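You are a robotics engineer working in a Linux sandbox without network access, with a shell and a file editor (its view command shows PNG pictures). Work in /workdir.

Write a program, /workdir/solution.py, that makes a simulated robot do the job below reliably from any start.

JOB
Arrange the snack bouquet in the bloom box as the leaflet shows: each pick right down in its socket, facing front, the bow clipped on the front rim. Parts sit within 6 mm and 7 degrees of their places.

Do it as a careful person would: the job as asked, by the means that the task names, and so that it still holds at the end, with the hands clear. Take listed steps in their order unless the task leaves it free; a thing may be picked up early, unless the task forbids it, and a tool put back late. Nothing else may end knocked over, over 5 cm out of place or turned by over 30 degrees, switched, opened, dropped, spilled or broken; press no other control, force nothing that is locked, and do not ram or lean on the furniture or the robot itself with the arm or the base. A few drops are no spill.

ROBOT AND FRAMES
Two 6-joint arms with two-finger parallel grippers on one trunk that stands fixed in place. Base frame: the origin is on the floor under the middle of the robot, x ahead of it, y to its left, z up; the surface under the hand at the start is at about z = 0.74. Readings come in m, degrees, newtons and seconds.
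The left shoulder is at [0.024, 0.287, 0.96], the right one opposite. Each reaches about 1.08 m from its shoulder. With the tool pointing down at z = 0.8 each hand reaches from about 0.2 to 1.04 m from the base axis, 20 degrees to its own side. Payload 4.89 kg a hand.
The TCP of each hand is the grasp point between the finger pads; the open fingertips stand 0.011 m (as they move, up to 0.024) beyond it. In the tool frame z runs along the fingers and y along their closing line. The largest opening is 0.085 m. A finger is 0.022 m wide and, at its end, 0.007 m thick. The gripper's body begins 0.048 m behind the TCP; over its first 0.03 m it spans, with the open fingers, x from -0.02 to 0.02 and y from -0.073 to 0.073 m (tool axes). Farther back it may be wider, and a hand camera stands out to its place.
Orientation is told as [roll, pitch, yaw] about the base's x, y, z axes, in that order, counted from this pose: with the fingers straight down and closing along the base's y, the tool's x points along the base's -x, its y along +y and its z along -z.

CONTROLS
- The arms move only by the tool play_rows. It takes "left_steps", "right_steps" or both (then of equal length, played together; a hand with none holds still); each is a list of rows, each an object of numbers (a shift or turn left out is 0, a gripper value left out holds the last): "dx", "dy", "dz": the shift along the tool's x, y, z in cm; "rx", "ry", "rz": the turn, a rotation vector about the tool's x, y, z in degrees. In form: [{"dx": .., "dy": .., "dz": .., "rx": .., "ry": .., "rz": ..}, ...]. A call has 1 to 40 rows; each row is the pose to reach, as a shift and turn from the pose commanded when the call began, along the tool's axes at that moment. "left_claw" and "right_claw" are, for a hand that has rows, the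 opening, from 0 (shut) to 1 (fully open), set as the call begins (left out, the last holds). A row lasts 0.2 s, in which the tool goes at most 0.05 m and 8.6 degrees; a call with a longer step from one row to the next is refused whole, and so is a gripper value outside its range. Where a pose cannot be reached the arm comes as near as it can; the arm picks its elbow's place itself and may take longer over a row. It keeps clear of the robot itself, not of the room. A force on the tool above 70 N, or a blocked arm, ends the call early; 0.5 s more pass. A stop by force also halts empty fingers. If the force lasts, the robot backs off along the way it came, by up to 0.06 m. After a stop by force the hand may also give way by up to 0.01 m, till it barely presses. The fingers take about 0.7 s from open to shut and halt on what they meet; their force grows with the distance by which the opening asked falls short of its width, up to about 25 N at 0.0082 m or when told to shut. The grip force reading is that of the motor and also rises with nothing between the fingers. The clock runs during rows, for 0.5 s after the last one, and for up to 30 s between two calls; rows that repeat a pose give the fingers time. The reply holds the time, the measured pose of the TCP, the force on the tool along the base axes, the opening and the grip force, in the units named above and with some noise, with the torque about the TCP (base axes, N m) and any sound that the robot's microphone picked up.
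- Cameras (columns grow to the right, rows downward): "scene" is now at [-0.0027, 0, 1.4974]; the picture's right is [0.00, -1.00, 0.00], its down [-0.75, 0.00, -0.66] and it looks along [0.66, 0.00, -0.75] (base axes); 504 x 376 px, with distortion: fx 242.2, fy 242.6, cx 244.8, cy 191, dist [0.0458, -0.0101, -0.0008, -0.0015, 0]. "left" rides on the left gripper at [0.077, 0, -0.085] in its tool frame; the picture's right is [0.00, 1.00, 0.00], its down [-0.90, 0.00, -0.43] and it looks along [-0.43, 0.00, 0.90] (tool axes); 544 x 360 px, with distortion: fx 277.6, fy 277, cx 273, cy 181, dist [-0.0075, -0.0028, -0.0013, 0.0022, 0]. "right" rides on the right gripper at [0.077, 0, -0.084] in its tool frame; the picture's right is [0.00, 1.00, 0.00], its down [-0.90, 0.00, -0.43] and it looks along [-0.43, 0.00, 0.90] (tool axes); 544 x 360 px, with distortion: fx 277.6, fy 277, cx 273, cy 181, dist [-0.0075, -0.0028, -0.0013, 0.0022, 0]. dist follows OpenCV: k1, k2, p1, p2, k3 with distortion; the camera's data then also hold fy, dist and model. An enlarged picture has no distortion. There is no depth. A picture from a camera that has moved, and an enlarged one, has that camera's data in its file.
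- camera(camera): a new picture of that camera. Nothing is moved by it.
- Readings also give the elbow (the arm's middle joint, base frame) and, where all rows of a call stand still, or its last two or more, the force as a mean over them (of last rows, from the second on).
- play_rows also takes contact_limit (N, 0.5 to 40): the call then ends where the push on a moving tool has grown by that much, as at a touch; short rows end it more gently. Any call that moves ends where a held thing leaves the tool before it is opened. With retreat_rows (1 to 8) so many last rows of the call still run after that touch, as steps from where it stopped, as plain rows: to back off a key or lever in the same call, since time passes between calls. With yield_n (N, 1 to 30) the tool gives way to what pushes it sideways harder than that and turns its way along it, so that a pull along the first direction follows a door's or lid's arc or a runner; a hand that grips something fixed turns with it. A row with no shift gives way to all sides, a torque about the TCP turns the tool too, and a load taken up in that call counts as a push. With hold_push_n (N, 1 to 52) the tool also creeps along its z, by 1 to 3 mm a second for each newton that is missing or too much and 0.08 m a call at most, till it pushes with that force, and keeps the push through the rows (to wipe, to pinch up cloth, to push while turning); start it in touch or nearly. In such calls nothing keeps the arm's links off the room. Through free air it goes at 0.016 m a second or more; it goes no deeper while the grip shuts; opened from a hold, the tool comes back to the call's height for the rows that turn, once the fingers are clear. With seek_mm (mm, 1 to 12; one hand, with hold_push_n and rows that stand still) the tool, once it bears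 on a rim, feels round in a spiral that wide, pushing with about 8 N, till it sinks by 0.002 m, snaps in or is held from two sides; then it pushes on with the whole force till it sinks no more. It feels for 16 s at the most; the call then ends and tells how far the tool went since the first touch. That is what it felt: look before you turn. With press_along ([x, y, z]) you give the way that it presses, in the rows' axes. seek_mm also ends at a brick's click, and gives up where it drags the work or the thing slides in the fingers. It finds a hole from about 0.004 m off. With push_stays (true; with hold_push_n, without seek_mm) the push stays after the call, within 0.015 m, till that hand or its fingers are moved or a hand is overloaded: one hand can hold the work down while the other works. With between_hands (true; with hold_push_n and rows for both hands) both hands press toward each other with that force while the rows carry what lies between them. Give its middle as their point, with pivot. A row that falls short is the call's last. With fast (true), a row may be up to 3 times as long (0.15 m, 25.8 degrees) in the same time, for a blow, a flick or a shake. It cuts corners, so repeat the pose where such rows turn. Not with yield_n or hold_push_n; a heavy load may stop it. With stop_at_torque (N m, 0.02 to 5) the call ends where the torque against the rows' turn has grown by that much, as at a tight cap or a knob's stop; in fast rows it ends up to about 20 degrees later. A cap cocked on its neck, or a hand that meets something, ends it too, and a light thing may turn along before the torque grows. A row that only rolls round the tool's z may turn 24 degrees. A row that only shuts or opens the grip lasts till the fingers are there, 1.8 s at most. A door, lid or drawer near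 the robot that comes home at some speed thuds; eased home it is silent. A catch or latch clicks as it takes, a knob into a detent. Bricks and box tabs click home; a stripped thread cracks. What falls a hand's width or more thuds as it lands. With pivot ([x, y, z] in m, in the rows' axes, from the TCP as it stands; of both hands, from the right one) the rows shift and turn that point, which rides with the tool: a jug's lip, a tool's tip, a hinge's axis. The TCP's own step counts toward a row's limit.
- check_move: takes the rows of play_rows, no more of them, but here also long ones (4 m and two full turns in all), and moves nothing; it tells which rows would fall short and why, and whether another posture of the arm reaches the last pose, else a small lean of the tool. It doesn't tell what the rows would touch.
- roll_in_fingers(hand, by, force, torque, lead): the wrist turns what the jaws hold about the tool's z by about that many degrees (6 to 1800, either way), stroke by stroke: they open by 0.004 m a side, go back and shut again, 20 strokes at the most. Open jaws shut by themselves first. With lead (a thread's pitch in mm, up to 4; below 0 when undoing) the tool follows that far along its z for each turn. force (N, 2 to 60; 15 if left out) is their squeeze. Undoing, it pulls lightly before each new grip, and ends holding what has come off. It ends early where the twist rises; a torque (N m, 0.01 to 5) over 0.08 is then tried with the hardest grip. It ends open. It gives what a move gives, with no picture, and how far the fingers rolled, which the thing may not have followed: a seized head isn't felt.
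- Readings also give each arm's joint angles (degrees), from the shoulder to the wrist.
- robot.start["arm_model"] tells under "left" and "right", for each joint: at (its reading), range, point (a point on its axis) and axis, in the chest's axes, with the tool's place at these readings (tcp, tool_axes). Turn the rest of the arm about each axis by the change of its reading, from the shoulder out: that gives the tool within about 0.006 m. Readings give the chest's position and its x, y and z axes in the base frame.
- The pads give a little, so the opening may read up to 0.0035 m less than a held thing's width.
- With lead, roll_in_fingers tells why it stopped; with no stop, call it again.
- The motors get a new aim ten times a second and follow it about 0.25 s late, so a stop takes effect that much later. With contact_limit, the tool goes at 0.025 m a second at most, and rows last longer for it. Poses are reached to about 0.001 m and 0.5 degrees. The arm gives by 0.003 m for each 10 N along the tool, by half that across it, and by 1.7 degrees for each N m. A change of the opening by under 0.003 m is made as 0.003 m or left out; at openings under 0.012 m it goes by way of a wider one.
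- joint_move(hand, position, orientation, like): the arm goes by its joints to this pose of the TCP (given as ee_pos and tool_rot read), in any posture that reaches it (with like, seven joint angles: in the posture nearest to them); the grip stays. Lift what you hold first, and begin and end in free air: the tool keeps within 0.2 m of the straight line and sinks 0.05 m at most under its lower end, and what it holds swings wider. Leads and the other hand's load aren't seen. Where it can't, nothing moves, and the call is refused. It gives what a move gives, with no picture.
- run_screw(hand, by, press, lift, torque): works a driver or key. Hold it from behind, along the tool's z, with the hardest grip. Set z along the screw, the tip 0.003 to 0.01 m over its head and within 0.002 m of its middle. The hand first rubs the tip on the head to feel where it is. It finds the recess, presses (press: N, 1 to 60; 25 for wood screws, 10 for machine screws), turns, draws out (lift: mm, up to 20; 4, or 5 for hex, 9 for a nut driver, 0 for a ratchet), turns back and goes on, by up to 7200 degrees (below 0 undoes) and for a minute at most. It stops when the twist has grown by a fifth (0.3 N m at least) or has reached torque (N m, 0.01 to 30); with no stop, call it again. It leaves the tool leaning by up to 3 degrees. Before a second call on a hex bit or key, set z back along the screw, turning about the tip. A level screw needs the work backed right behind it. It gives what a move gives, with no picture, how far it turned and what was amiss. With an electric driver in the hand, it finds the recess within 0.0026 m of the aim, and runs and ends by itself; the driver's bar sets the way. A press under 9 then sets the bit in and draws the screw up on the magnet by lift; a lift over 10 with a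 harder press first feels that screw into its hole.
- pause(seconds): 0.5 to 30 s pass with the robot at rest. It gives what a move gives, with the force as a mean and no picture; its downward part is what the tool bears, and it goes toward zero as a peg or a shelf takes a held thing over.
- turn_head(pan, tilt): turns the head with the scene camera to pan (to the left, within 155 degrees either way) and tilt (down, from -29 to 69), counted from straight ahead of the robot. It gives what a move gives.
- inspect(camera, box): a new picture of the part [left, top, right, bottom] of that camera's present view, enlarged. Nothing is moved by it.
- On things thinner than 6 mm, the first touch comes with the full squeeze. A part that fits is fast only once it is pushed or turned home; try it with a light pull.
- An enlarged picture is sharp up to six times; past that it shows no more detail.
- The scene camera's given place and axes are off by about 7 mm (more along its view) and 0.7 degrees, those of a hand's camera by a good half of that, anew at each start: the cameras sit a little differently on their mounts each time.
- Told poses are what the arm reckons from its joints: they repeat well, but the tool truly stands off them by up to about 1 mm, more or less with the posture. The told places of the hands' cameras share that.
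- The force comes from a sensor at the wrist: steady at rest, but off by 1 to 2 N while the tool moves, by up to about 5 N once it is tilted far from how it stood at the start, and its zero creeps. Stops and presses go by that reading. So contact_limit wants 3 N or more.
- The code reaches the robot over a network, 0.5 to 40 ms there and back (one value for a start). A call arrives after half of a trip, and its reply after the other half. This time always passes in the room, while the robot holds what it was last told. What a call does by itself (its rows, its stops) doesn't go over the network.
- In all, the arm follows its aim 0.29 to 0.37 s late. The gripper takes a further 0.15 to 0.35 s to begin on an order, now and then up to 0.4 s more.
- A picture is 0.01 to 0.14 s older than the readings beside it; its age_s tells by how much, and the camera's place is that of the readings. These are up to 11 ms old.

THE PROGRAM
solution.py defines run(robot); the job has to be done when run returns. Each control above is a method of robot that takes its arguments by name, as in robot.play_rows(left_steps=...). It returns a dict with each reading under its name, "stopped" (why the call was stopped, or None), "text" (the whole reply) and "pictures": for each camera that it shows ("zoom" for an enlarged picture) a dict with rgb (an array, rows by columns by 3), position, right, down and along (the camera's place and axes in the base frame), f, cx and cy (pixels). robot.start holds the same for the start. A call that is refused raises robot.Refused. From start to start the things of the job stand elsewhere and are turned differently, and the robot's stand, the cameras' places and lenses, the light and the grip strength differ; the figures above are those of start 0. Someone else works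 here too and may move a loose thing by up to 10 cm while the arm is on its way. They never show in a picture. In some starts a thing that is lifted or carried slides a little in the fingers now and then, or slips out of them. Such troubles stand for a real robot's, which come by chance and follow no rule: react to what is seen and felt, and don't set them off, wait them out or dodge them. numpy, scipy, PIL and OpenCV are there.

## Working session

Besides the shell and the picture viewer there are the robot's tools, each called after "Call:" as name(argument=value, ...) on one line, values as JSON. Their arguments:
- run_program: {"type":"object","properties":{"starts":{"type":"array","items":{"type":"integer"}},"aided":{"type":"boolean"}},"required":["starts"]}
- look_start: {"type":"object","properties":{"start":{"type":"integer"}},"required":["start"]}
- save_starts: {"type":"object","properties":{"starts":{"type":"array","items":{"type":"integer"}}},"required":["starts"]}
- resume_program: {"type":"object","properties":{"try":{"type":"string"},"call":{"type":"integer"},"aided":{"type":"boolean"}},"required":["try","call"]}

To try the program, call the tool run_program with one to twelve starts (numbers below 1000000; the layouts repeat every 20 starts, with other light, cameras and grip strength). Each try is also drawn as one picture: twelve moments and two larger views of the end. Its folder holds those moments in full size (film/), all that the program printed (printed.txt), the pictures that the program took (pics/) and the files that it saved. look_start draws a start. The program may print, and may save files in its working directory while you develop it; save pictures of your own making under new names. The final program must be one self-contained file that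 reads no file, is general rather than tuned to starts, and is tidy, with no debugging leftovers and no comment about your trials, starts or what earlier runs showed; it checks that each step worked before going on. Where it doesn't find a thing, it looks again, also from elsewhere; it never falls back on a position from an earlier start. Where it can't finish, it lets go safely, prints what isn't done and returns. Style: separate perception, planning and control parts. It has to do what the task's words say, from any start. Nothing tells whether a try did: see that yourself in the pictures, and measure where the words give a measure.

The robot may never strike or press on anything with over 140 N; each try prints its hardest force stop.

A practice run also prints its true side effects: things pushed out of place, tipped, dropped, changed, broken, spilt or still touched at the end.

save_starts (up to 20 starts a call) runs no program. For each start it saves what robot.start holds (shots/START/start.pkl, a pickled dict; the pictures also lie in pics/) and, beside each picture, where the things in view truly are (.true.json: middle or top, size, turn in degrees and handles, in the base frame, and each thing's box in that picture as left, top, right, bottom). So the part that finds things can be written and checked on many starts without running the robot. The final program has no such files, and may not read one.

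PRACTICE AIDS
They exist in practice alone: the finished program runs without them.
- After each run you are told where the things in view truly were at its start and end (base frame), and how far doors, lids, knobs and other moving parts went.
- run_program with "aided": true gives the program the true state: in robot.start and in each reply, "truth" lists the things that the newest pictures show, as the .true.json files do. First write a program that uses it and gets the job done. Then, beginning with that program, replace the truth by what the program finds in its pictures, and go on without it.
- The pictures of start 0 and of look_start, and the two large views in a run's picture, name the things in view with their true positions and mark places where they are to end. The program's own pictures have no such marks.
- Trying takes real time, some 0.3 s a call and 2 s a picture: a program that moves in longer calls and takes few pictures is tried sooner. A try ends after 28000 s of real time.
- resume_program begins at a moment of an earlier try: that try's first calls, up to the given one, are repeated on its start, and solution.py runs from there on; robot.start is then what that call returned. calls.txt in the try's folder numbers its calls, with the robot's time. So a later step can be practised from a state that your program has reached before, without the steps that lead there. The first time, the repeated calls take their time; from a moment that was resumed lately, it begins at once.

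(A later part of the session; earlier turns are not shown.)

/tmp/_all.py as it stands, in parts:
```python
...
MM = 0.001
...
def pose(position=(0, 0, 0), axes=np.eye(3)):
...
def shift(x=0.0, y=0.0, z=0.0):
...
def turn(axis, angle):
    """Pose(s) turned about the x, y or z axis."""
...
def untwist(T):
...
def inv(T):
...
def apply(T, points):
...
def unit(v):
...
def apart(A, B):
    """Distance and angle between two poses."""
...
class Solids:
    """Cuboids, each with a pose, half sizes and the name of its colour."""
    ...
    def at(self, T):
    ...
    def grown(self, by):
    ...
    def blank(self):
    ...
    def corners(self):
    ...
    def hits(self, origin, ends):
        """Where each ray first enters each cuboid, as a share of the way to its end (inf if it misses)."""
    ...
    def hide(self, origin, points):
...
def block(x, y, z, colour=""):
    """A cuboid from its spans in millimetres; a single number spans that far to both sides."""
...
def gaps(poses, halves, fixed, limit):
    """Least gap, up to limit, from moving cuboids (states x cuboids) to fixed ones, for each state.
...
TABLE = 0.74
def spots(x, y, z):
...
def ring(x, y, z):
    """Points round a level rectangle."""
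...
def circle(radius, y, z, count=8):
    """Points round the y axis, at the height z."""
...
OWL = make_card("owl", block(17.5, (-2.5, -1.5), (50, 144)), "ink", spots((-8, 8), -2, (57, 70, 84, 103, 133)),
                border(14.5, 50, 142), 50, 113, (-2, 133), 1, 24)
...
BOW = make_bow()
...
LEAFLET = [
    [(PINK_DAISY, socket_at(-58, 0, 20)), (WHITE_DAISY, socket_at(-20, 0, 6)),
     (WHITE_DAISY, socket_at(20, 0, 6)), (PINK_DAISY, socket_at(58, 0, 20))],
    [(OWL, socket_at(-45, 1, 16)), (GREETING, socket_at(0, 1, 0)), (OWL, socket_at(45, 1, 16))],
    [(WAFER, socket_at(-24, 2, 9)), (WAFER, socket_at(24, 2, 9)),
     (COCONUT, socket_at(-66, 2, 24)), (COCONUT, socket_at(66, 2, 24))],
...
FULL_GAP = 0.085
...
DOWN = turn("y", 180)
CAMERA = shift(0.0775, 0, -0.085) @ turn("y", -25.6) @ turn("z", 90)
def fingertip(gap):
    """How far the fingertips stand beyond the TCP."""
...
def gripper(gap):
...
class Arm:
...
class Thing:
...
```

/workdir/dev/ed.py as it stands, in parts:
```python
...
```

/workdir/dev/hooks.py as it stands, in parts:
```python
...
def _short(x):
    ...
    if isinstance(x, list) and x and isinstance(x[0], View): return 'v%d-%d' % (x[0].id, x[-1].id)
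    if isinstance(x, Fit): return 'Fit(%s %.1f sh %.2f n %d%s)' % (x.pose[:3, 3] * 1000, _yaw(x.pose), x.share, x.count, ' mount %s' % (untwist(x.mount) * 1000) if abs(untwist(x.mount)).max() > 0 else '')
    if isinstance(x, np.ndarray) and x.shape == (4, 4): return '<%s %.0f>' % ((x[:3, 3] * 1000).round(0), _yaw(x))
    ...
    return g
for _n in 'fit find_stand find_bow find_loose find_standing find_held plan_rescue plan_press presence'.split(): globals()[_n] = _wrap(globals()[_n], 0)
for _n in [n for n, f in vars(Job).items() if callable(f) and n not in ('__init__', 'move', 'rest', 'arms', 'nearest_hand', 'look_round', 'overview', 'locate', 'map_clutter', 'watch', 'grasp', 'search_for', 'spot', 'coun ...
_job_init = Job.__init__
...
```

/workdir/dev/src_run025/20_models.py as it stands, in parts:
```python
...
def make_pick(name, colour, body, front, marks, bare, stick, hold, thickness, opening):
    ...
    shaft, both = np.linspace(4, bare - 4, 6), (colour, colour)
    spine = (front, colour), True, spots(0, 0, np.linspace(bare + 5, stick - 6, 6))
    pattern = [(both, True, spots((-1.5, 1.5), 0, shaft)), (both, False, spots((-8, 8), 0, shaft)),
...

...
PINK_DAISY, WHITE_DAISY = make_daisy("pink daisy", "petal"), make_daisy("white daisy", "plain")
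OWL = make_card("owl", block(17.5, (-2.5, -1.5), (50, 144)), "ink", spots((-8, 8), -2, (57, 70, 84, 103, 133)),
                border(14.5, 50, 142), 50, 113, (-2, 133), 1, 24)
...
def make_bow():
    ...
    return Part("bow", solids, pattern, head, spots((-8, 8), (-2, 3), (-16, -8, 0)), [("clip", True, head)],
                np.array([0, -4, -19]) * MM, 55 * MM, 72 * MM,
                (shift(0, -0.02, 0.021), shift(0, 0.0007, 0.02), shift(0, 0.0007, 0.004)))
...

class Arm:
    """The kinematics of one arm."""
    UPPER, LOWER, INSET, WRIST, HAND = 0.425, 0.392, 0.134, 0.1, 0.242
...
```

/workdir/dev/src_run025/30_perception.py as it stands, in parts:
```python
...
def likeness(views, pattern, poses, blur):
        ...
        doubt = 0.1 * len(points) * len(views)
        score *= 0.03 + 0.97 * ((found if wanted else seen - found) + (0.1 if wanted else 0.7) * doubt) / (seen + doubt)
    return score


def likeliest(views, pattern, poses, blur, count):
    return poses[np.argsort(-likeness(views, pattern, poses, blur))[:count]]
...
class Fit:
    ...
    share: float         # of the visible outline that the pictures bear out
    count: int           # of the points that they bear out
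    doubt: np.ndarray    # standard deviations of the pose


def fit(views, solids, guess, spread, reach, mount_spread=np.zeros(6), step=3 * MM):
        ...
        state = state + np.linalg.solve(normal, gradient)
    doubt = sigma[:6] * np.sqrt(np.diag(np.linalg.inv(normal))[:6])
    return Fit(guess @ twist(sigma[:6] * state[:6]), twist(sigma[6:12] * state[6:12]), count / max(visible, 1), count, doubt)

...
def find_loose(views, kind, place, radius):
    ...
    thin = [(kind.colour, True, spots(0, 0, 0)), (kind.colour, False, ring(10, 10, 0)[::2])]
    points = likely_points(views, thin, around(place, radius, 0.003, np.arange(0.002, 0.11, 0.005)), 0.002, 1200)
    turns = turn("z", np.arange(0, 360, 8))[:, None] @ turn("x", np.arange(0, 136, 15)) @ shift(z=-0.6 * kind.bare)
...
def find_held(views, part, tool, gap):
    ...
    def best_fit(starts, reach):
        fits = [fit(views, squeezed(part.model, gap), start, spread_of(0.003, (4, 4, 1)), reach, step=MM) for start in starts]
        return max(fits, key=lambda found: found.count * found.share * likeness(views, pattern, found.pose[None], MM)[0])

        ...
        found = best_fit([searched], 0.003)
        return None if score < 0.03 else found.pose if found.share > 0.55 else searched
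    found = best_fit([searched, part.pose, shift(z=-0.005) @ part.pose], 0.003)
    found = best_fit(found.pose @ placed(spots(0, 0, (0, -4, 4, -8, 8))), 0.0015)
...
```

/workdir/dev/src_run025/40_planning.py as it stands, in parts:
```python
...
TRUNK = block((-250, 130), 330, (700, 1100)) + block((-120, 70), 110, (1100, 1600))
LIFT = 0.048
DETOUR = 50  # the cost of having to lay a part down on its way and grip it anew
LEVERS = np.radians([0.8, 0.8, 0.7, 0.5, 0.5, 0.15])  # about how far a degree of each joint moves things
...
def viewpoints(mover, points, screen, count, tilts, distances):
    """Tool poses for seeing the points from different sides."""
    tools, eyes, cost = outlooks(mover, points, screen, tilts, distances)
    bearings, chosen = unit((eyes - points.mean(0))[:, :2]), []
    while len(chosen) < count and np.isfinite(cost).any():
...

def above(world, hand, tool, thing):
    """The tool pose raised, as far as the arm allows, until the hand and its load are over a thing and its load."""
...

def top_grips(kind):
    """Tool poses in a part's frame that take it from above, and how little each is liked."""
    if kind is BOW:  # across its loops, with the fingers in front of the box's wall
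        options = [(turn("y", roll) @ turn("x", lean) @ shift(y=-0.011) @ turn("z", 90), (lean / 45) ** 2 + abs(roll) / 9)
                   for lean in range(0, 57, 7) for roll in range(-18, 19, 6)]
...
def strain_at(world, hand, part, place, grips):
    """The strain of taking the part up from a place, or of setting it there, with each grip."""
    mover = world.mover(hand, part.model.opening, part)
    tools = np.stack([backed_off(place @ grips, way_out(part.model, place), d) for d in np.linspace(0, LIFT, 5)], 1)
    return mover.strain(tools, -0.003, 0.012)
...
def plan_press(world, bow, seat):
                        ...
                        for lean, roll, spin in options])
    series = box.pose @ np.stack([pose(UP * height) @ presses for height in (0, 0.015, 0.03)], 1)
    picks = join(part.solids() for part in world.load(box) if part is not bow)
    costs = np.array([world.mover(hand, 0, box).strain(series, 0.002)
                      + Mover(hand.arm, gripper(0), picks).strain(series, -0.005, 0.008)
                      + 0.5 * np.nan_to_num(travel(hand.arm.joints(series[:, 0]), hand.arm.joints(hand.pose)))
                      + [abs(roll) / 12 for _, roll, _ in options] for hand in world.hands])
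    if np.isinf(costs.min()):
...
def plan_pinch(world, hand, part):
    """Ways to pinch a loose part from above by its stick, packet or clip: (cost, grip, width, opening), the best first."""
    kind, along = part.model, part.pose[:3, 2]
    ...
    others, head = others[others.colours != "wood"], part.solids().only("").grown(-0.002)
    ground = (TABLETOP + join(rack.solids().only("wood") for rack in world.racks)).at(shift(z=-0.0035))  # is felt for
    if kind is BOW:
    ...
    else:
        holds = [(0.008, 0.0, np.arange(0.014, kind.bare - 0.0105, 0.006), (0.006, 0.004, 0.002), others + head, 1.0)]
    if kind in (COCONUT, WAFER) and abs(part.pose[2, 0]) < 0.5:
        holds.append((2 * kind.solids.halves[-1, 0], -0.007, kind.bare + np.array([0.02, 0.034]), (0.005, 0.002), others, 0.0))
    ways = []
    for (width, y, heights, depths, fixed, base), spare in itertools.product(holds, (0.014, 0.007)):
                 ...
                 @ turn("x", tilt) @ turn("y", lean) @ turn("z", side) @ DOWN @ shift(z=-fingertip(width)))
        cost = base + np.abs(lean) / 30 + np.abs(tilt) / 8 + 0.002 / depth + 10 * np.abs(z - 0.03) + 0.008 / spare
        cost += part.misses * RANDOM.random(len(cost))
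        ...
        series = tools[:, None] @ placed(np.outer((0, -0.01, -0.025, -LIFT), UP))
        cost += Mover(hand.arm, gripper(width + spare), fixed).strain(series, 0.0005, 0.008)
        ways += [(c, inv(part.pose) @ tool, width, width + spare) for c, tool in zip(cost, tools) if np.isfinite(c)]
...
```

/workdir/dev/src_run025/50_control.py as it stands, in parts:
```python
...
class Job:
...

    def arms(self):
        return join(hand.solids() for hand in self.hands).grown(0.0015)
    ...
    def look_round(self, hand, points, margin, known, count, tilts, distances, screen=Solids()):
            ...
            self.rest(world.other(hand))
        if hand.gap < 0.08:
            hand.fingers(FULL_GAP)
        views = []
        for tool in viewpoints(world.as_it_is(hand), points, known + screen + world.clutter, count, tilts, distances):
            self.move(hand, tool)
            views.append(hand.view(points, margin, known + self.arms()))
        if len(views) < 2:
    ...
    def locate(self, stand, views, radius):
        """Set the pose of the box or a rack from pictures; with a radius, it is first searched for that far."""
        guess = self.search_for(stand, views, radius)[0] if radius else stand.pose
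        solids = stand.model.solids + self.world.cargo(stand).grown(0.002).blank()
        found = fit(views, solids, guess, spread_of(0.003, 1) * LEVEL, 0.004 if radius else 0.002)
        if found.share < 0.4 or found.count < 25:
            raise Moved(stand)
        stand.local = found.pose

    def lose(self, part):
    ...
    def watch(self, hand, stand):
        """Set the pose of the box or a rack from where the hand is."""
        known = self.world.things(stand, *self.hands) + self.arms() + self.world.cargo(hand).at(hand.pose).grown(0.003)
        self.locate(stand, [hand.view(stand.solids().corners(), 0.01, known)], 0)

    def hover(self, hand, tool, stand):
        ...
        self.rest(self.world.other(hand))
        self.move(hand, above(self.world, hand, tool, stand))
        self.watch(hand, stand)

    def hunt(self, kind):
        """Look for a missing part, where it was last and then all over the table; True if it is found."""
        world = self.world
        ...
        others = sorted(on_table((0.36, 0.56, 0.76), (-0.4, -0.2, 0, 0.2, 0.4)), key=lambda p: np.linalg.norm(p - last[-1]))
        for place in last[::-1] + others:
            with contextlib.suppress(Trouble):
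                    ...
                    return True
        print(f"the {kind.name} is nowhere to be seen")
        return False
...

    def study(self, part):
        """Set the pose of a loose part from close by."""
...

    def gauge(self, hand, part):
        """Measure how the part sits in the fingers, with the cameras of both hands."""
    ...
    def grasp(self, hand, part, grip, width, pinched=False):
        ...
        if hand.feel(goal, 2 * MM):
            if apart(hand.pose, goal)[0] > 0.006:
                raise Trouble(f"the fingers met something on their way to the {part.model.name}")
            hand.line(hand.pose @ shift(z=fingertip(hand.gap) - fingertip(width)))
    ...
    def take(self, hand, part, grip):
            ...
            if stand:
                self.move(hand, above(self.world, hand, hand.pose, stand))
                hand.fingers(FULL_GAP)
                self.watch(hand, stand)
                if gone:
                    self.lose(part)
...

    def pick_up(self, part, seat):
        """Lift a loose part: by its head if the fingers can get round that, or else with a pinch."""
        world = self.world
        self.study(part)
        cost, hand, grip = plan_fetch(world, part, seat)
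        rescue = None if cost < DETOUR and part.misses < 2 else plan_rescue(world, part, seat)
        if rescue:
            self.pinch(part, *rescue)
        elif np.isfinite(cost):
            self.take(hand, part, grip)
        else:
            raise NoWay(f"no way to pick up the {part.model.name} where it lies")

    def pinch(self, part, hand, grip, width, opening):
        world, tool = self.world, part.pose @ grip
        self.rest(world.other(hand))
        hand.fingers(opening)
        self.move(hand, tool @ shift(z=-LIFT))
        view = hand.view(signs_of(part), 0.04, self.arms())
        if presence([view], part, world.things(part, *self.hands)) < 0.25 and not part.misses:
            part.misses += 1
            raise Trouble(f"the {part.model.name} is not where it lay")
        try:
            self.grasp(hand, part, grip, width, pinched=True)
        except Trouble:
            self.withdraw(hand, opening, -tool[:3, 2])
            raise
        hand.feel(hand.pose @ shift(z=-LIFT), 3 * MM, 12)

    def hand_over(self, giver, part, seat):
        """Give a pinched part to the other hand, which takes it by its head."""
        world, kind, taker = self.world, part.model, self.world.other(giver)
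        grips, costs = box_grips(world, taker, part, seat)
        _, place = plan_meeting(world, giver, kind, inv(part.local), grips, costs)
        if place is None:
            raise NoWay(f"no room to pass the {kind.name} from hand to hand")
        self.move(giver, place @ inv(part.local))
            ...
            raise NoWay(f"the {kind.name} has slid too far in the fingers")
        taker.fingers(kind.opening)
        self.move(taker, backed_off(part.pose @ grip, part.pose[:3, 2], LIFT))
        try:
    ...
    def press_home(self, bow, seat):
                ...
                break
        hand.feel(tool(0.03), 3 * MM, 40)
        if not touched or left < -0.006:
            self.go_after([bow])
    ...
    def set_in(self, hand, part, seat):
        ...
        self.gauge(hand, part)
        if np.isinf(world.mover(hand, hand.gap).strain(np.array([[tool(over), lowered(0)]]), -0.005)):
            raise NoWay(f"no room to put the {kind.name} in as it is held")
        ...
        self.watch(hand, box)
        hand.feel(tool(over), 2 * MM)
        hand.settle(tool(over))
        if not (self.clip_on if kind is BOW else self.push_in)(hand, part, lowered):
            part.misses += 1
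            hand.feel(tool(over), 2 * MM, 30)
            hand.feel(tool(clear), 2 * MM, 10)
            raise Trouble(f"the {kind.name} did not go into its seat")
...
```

```bash
cd /workdir && cat > /tmp/t4.py <<'EOF'
exec(open('/workdir/dev/lib.py').read())
def show(V,pat,T): print([(n[0][:4] if not isinstance(n,str) else n,w,s) for n,w,s in groups(V,pat,T,MM)])
ims=[]
for r,a,g in (('025_start17',95,shift(.6863,-.0931,.742)@turn('z',-63)@turn('x',-90)),):
    V=[lv(r,k) for k in range(a,a+3)];print(tru(V[0],'owl'));show(V,OWL.pattern,g)
    P=apply(g,spots(np.arange(-30,30,.25),-2.5,np.arange(155,-10,-.25))).reshape(240,-1,3)
    for v in V[:2]:
        u=v.project(P);im=np.ascontiguousarray(np.clip(sample(v.image,u)*180,0,255).astype(np.uint8)[:,:,::-1])
        for n,w,p in OWL.pattern:
            for x in p*1000: cv2.circle(im,(int((155-x[2])*4),int((x[0]+30)*4)),2,(0,255,0) if w else (0,0,255),-1)
        ims+=[im,np.dstack([sample(v.colour(c),u)*255 for c in('ink','stick','edge')]).astype(np.uint8)]
mont(ims,2,rot=False)
for a in (64,77):
  V=[lv('025_start6',k) for k in range(a,a+3)];d=V[-1].raw;W=world_of(d['world'],d['hands']);h=W.hands[1];p=W.load(h)[0]
  T,s=search(V,p.model.pattern,p.pose[None]@placed(spots(0,0,np.arange(-10,11,2))),spread_of(.002,(2,2,8)));print(s,untwist(inv(p.pose)@T)*[1e3,1e3,1e3,57,57,57]);show(V,p.model.pattern,T)
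EOF
python3 /tmp/t4.py
```

```text
[[750.0, -60.0, 742.0, -63.0, 90], [651.0, 26.0, 847.0, 7.0, 16]]
[('stic', True, 0.91), ('stic', False, 0.97), ('stic', False, 0.97), ('ink', True, 0.61), ('ink', True, 0.57), ('edge', True, 0.89)]
0.0062386192751341185 [  0.34   2.01   0.14   3.52   0.67 -22.64]
[('stem', True, 0.47), ('stem', False, 0.82), ('stem', False, 0.96), ('peta', True, 0.46), ('peta', True, 0.56), ('edge', True, 0.76), ('poll', True, 0.06), ('peta', True, 0.61)]
0.003917693914197555 [-0.09 -0.3   3.13  5.46  5.64 -7.85]
[('stem', True, 0.45), ('stem', False, 0.9), ('stem', False, 0.96), ('peta', True, 0.7), ('peta', True, 0.34), ('edge', True, 0.54), ('poll', True, 0.05), ('peta', True, 0.7)]
```

View /workdir/v.png

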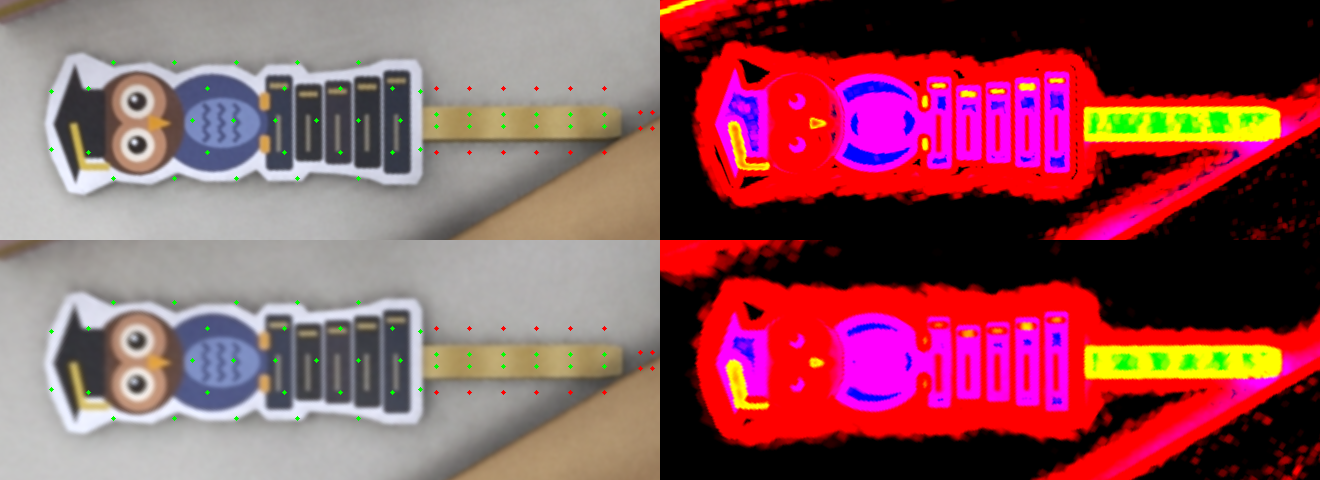

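```bash
cd /workdir && cat > /tmp/t5.py <<'EOF'
exec(open('/workdir/dev/lib.py').read())
r='025_start18';last=None
for k in range(200,250):
    d=pickle.load(open(rdir(r)+'/v%03d.pk'%k,'rb'));x=[(np.array(t['centre'])*1000).round().tolist() for t in d['truth'] or [] if 'money' in t['name'] and t['centre'][0]>.66]
    if x and x!=last: print(k,round(d['t']),d['cam'],x);last=x
e=pickle.load(open(rdir(r)+'/end.pk','rb'));d=lv(r,214).raw;W=world_of(d['world'],lv(r,213).raw['hands'],e['clutter']);p=[p for p in W.parts if not p.carrier][0]
c,h,g=plan_fetch(W,p,LEAFLET[3][0][1]);T=p.pose@g;print(c,h.side,T[:3,3],T[:3,2],h.arm.joints(T))
for dd in (0,LIFT): print(blockers(W,h,backed_off(T,p.pose[:3,2],dd),.032,p,lim=.02))
EOF
python3 /tmp/t5.py; grep -n ' c85[0-9] \| c86[0-9] \| c87[0-9] ' runs/025_start18/log.txt | cut -c1-120 | tail -12; ls runs/025_start18/film
```

```text
200 2055 right [[697.0, 213.0, 874.0]]
214 2192 left [[689.0, 200.0, 874.0]]
237 2388 left [[690.0, 199.0, 874.0]]
245 2468 left [[688.0, 199.0, 874.0]]
22.890356479131558 left [0.56 0.16 0.79] [ 0.21 -0.87 -0.45] [-11.38  40.36 130.88 175.56  26.93  16.79]
snack rack:-0
snack rack:-1
606: 2118 c865    STOP stopped in row 15 (left hand): the held thing left the tool; the commanded pose is now the measur
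607: 2118 c865    SOUND thud
608: 2118 c865    EXC in set_in Trouble stopped in row 15 (left hand): the held thing left the tool; the commanded pose 
609: 2118 c865   EXC in fill Trouble stopped in row 15 (left hand): the held thing left the tool; the commanded pose is 
611: 2120 c866  closed left 0.0 33.8 [0.1, 0.6, -0.7]
612: 2120 c866  lose money
613: 2120 c866  recover money
614: 2120 c866   hunt money
615: 2139 c873    find_loose v208-210 money -> (<[465. -34. 741.] 158> 0.625) 
616: 2139 c873  fill money
617: 2139 c873   pick_up money
618: 2139 c873    study money
00_0s.png
01_55s.png
02_125s.png
03_270s.png
04_425s.png
05_647s.png
06_896s.png
07_1111s.png
08_1368s.png
09_1883s.png
10_2315s.png
11_2824s.png
```

```bash
cd /workdir && cat > /tmp/e6.py <<'EOF'
import sys; sys.path.insert(0,'/workdir/dev')
from ed import *
# models
sub(M,'np.linspace(bare + 5, stick - 6, 6))','np.linspace(bare + 7, stick - 6, 8))')
sub(M,'spots((-8, 8), -2, (57, 70, 84, 103, 133))','spots((-5, 7), -2, (57, 64, 71, 79, 86, 98, 104, 110, 137))')
sub(M,'np.array([0, -4, -19]) * MM, 55','np.array([0, -5.5, -19]) * MM, 55')
sub(M,'''class Arm:
''','''def jaws(gap):
    """The space between the pads."""
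    return block(9, gap / MM / 2, fingertip(gap) / MM - np.array([35, 1]))


class Arm:
''')
# perception
sub(P,'''/ (seen + doubt)
''','''/ (seen + doubt)
        if wanted:
            lowest = poses[:, 2, 3] + (poses[:, 2, :3] @ points.T).min(1)
            score *= 0.1 + 0.9 * ramp(lowest + blur, TABLE - 0.008, TABLE - 0.002)
''')
sub(P,'''    count: int           # of the points that they bear out
    doubt: np.ndarray    # standard deviations of the pose
''','''    visible: int         # points of that outline
''')
sub(P,'''    doubt = sigma[:6] * np.sqrt(np.diag(np.linalg.inv(normal))[:6])
''','')
sub(P,'count / max(visible, 1), count, doubt)','count / max(visible, 1), visible)')
sub(P,'found.count * found.share *','found.visible * found.share ** 2 *')
sub(P,'''        return None if score < 0.03 else found.pose if found.share > 0.55 else searched
''','''        return part.pose if score < 0.002 else found.pose if found.share > 0.55 else searched
''')
sub(P,'np.arange(0.002, 0.11, 0.005)','np.arange(0.002, 0.15, 0.005)')
sub(H,'x.share, x.count,','x.share, x.visible,')
# planning
sub(L,'''    """Tool poses for seeing the points from different sides."""
    tools, eyes, cost = outlooks(mover, points, screen, tilts, distances)
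''','''    """Tool poses for seeing the points from different sides, as near the first tilt as can be."""
    tools, eyes, cost = outlooks(mover, points, screen, tilts, distances)
    cost += np.abs(np.degrees(np.arccos(unit(eyes - points.mean(0))[:, 2])) - tilts[0]) / 25
''')
swap(L,'def above(','def top_grips(','''def above(world, hand, tool, stand):
    """The tool pose raised until the hand and its load are over a stand and its load, and the camera sees the stand."""
    body, load = gripper(hand.gap) + world.cargo(hand), world.cargo(stand).at(stand.pose)
    rise = max((stand.solids() + load).corners()[:, 2].max() + 0.02 - body.at(tool).corners()[:, 2].min(), 0)
    steps = spots(np.arange(-120, 121, 40), np.arange(-120, 121, 40), np.linspace(0, rise / MM, 6))
    tools, points = placed(steps, tool[None]), apply(stand.pose, stand.model.pattern[0][2])
    cost = (world.carrier(hand).strain(tools[:, None], 0.005) + 20 * (rise - steps[:, 2]) + 8 * np.linalg.norm(steps[:, :2], axis=1)
            + 20 * world.stray(hand, np.nan_to_num(hand.arm.joints(tools))))
    best = np.inf, tool
    for k in np.argsort(cost):
        if cost[k] < best[0]:
            camera = tools[k] @ CAMERA
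            local = apply(inv(camera), points)
            seen = (np.abs(local[:, :2]) < local[:, 2:] * (0.9, 0.6)).all(1) & ~(body.at(tools[k]) + load).hide(camera[:3, 3], points)
            best = min(best, (cost[k] + 8 * ramp(seen.mean(), 0.4, 0), tools[k]), key=lambda option: option[0])
    return best[1]


''')
sub(L,'(lean / 45) ** 2 + abs(roll) / 9)','((lean - 25) / 30) ** 2 + abs(roll) / 9)')
sub(L,'''    mover = world.mover(hand, part.model.opening, part)
''','''    mover = world.mover(hand, part.model.opening, part, load=jaws(part.model.opening))
''')
sub(L,'Mover(hand.arm, gripper(width + spare), fixed)','Mover(hand.arm, gripper(width + spare) + jaws(width), fixed)')
sub(L,'''    series = box.pose @ np.stack([pose(UP * height) @ presses for height in (0, 0.015, 0.03)], 1)
''','''    series = box.pose @ np.stack([pose(UP * height) @ presses for height in (0, PRESS / 2, PRESS)], 1)
''')
sub(L,'''                      + Mover(hand.arm, gripper(0), picks).strain(series, -0.005, 0.008)
''','''                      + Mover(hand.arm, gripper(0), picks).strain(series, -0.005, 0.008)
                      + world.mover(hand, 0).strain(series[:, -1:] @ shift(z=-LIFT), 0.002)
''')
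sub(L,'''LIFT = 0.048
''','''LIFT, PRESS = 0.048, 0.022  # how far off a grasp begins, and the press on the bow
''')
sub(L,'.at(shift(z=-0.0035))  # is felt for','.at(shift(z=-0.0045))  # is felt for')
sub(L,'0.006), (0.006, 0.004, 0.002), others + head, 1.0)]','0.006), np.arange(0.002, 0.0105, 0.002), others + head, 1.0)]')
sub(L,'(0.005, 0.002), others, 0.0))\n','''(0.007, 0.004, 0.002), others, 0.0))
    if kind is not BOW and abs(part.pose[2, 0]) > 0.6:  # on edge, its head can be taken by the faces
        holds.append((kind.thickness, kind.hold[1], np.linspace(kind.bare + 0.015, kind.hold[2], 3),
                      np.array([0.016, 0.01]) - kind.head[:, 0].max(), others, 2.0))
''')
sub(L,'+ 0.002 / depth +','+ 250 * (max(depths) - depth) +')
sub(L,'by its stick, packet or clip:','by its stick, head or clip:')
open(L,'a').write('''

def plan_drag(world, part):
    """The hand, the pose where its shut fingertips touch a lying part, and the shift that draws it into the open; or None."""
    others, body = world.things(*world.hands, part) + world.clutter, part.solids().at(shift(z=0.005))
    head, foot = apply(part.pose, part.model.head).mean(0), apply(part.pose, part.model.foot)
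    top = head + UP * (0.05 - 0.05 * min(part.solids().grown(0.002).hits(head + 0.05 * UP, head[None]).min(), 1))
    leans = np.array([turn("y", a) @ turn("x", b) for a, b in ((0, 0), (25, 0), (-25, 0), (0, 25), (0, -25))])
    tools = (pose(top) @ turn("z", np.arange(0, 360, 30))[:, None] @ leans @ DOWN @ shift(z=-fingertip(0))).reshape(-1, 4, 4)
    steps, plans = [], []
    for step in apply(turn("z", np.arange(0, 360, 15)), spots((20, 45, 80), 0, 0)).reshape(-1, 3):
        room = gaps(placed(np.outer(np.linspace(0, 1, 10), step))[:, None] @ body.poses, body.halves, others, 0.01)
        if room.min() > min(room[0], 0) - 0.002:
            openness = sum(min(others.distance(foot + step + UP * height).min() / height, 1) for height in (0.02, 0.07))
            steps.append((6 * np.linalg.norm(head + step - world.bare[0]) - openness + 0.2 * part.misses * RANDOM.random(), step))
    for (cost, step), hand in itertools.product(sorted(steps, key=lambda each: each[0])[:12], world.hands):
        way = placed(np.vstack([UP * 0.03, UP * 0.004 + np.outer(np.linspace(0, 1, 6), step)]))
        strain = world.mover(hand, 0, part).strain(way @ tools[:, None], 0.002, 0.01)
        plans.append((4 * cost + strain.min(), hand, tools[strain.argmin()], step))
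    plans = [plan for plan in plans if np.isfinite(plan[0])]
    return min(plans, key=lambda plan: plan[0])[1:] if plans else None
''')
# control
sub(C,'''    def arms(self):''','''    def open_to(self, hand, gap):
        """Set the opening of an empty hand, where its fingers have room for that."""
        if abs(gap - hand.gap) > 0.002:
            mover = self.world.mover(hand, gap, load=jaws(max(gap, hand.gap)))
            if mover.room(hand.arm.joints(hand.pose[None]), 0.01)[0] < 0.004:
                self.rest(hand)
            hand.fingers(gap)

    def arms(self):''')
sub(C,'''        if hand.gap < 0.08:
            hand.fingers(FULL_GAP)
''','''        self.open_to(hand, FULL_GAP)
''')
sub(C,'''it is first searched for that far."""''','''it is first searched for that far.

        False if the pictures take in too little of it.
        """''')
sub(C,'''        if found.share < 0.4 or found.count < 25:
            raise Moved(stand)
        stand.local = found.pose
''','''        if found.visible < 40 and not radius:
            return False
        if found.share < 0.4:
            raise Moved(stand)
        stand.local = found.pose
        return True
''')
sub(C,'''from where the hand is."""''','''from where the hand is; False if too little of it is in sight."""''')
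sub(C,'        self.locate(stand, [hand.view(','        return self.locate(stand, [hand.view(')
sub(C,'''        self.move(hand, above(self.world, hand, tool, stand))
        self.watch(hand, stand)
''','''        self.move(hand, above(self.world, hand, tool, stand))
        if not self.watch(hand, stand):
            self.find_again(stand)
            self.rest(self.world.other(hand))
''')
swap(C,'        for place in last[::-1] + others:','        print(f"the {kind.name} is nowhere','''        for place in last[::-1] + [world.box.pose[:3, 3] + 0.04 * UP] + others:
            with contextlib.suppress(Trouble):
                views = self.look_round(self.nearest_hand(place), place + ring(70, 70, 5), 0.1, Solids(), 3,
                                        (25, 12, 45), (0.34, 0.42), world.things(*self.hands))
                found = self.spot(views, kind, place, 0.17)
                found = None if found is None else self.study(kind, found)
                if found is not None:
                    self.regain(kind, found)
                    return True
''')
swap(C,'    def study(self','    def gauge(self','''    def study(self, kind, guess, *without):
        """The pose of a loose part from close by, once two looks agree on it; None if it is not there."""
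        screen = self.world.things(*without, *self.hands)
        for _ in range(3):
            points = apply(guess, np.vstack([kind.foot, kind.head]))
            views = self.look_round(self.nearest_hand(points.mean(0)), points, 0.03, Solids(), 3,
                                    (38, 50, 26, 14), (0.24, 0.3, 0.36), screen)
            before, guess = guess, self.spot(views, kind, points.mean(0), 0.08, *without)
            if guess is None:
                break
            if kind is not BOW:
                solids = kind.solids + screen.grown(-0.001).at(inv(guess)).blank()
                found = fit(views, solids, guess, spread_of(0.003, (4, 4, 3)), 0.003, step=MM)
                guess = found.pose if found.share > 0.4 else guess
            distance, angle = apart(before, guess)
            if distance < 0.02 and angle < 60:
                return guess
        return None

''')
sub(C,'''            hand.fingers(FULL_GAP)
            self.hover(hand, backed_off(part.pose @ grip, axis, LIFT), stand)
        hand.fingers(kind.opening)
''','''            self.open_to(hand, FULL_GAP)
            self.hover(hand, backed_off(part.pose @ grip, axis, LIFT), stand)
        self.open_to(hand, kind.opening)
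''')
sub(C,'''                self.move(hand, above(self.world, hand, hand.pose, stand))
                hand.fingers(FULL_GAP)
                self.watch(hand, stand)
''','''                self.hover(hand, hand.pose, stand)
''')
swap(C,'    def pick_up(self','    def pinch(self','''    def pick_up(self, part, seat):
        """Lift a loose part: by its head if the fingers get round that well, or else with a pinch, for which it may
        first have to be drawn into the open."""
        world, kind = self.world, part.model
        for _ in range(3):
            found = self.study(kind, part.pose, part)
            if found is None:
                self.lose(part)
                raise Trouble(f"the {kind.name} is not where it lay")
            part.local = found
            cost, hand, grip = plan_fetch(world, part, seat)
            rescue = None if cost + 3 * part.misses < 8 else plan_rescue(world, part, seat)
            if rescue:
                return self.pinch(part, *rescue)
            drag = None if cost % DETOUR + 3 * part.misses < 14 else plan_drag(world, part)
            if drag:
                self.drag(part, *drag)
            elif np.isfinite(cost):
                return self.take(hand, part, grip)
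            else:
                break
        raise NoWay(f"no way to pick up the {kind.name} where it lies")

    def drag(self, part, hand, tool, step):
        self.rest(self.world.other(hand))
        self.open_to(hand, 0)
        self.move(hand, pose(UP * 0.03) @ tool)
        part.misses += 1
        if hand.feel(pose(UP * -0.015) @ tool, MM):
            hand.line(pose(UP * -MM) @ hand.pose)
            hand.feel(pose(step) @ hand.pose, 3 * MM, 10)
        hand.feel(pose(UP * 0.03) @ hand.pose, 4 * MM, 20)

''')
sub(C,'cost % DETOUR + 3','min(cost, abs(cost - DETOUR)) + 3')
sub(C,'''        hand.fingers(opening)
        self.move(hand, tool @ shift(z=-LIFT))''','''        self.open_to(hand, opening)
        self.move(hand, tool @ shift(z=-LIFT))''')
sub(C,'> 0.006:\n                raise Trouble(f"the fingers met','> 0.008:\n                raise Trouble(f"the fingers met')
sub(C,'''        if place is None:
            raise NoWay(f"no room to pass''','''        if place is None or part.misses > 1:
            raise NoWay(f"no way to pass''')
sub(C,'        taker.fingers(kind.opening)\n','        self.open_to(taker, kind.opening)\n')
sub(C,'''        hand.fingers(FULL_GAP)
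        self.hover(hand, tool(0.03), box)
        hand.fingers(0)
        self.move(hand, tool(0.03))
''','''        self.open_to(hand, 0)
        self.hover(hand, tool(PRESS) @ shift(z=-LIFT), box)
        self.move(hand, tool(PRESS) @ shift(z=-LIFT))
        hand.feel(tool(PRESS), 3 * MM)
''')
sub(C,'''        hand.feel(tool(0.03), 3 * MM, 40)
''','''        hand.feel(pose(UP * 0.008) @ hand.pose, 2 * MM, 40)
        hand.feel(tool(PRESS) @ shift(z=-LIFT), 3 * MM, 20)
''')
sub(C,'lowered(0)]]), -0.005)','lowered(0)]]), -0.0035)')
sub(C,'''        hand.feel(tool(over), 2 * MM)
        hand.settle(tool(over))
        if not (self''','''        blocked = hand.feel(tool(over), 2 * MM) and apart(hand.pose, tool(over))[0] > 0.003
        if not blocked:
            hand.settle(tool(over))
        if blocked or not (self''')
sub(C,'''            hand.feel(tool(over), 2 * MM, 30)
''','''            if not blocked:
                hand.feel(tool(over), 2 * MM, 30)
''')
sub(H,"plan_rescue plan_press","plan_rescue plan_drag plan_press")
sub(H,"'move', 'rest',","'move', 'rest', 'open_to',")
EOF
python3 /tmp/e6.py; grep -h -A1 ' fit v[0-9]*-[0-9]* ->' runs/02[05]*/log.txt | grep -B1 -A0 'touch, left' | grep -c touch; grep -h -A2 ' fit v[0-9]*-[0-9]* ->' runs/02[05]*/log.txt | grep -B1 ' force' | grep touch | cut -c1-100
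```

```text
6
  752 c332    touch, left [ 0.57 -0.13  2.82] F [-0.6, -1.4, 0.5] gap 0.0023
  837 c375    touch, left [ 1.87 -0.73  4.69] F [-2.5, -1.0, 2.6] gap 0.0023
 2050 c847    touch, left [-3.34  0.22  0.6 ] F [0.1, -0.3, 0.1] gap 0.0564
 2298 c940    touch, left [-0.72  0.67  1.38] F [0.0, 0.1, 0.3] gap 0.0564
 2074 c833    touch, left [-0.94  0.11  0.38] F [0.8, 0.3, -0.9] gap 0.0568
```

```bash
cd /workdir && ls && cat build.sh && ls src dev && wc -l src/* && ./build.sh main_stress && wc -l solution.py
```

```text
build.sh
dev
m0.png
m1.png
pics
runs
shots
solution.py
src
start0
tab.py
v.png
v2.png
#!/bin/bash
# build.sh [dev main file]: without argument the final program
cd /workdir
if [ -z "$1" ]; then cat src/*.py > solution.py; else cat src/*.py dev/hooks.py dev/$1.py > solution.py; fi
python3 -m pyflakes solution.py 2>/dev/null; python3 -c "import ast;ast.parse(open('solution.py').read())"; wc -l solution.py
dev:
_res.py
ba.npy
ba.py
base.py
chroma.py
cls.py
collect.py
ed.py
exp_bow.py
exp_probe.py
fitbox.py
gauges.pk
gauges.py
geo.py
geofit.py
hooks.py
inject.py
kin.py
l.sh
lib.py
main_bow.py
main_loose.py
main_stress.py
main_survey.py
main_try.py
mkres.py
rectp.py
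sl.sh
src_run020
src_run025
static.py
t_bow.py
t_bowres.py
t_carry.py
t_feas.py
t_held.py
t_loose.py
t_moved.py
t_plan.py
t_pres.py
t_scene.py
t_study.py
tr.sh
v.py
v_held.py

src:
10_geometry.py
20_models.py
30_perception.py
40_planning.py
50_control.py
   171 src/10_geometry.py
   253 src/20_models.py
   419 src/30_perception.py
   434 src/40_planning.py
   745 src/50_control.py
  2022 total
2155 solution.py
2155 solution.py
```

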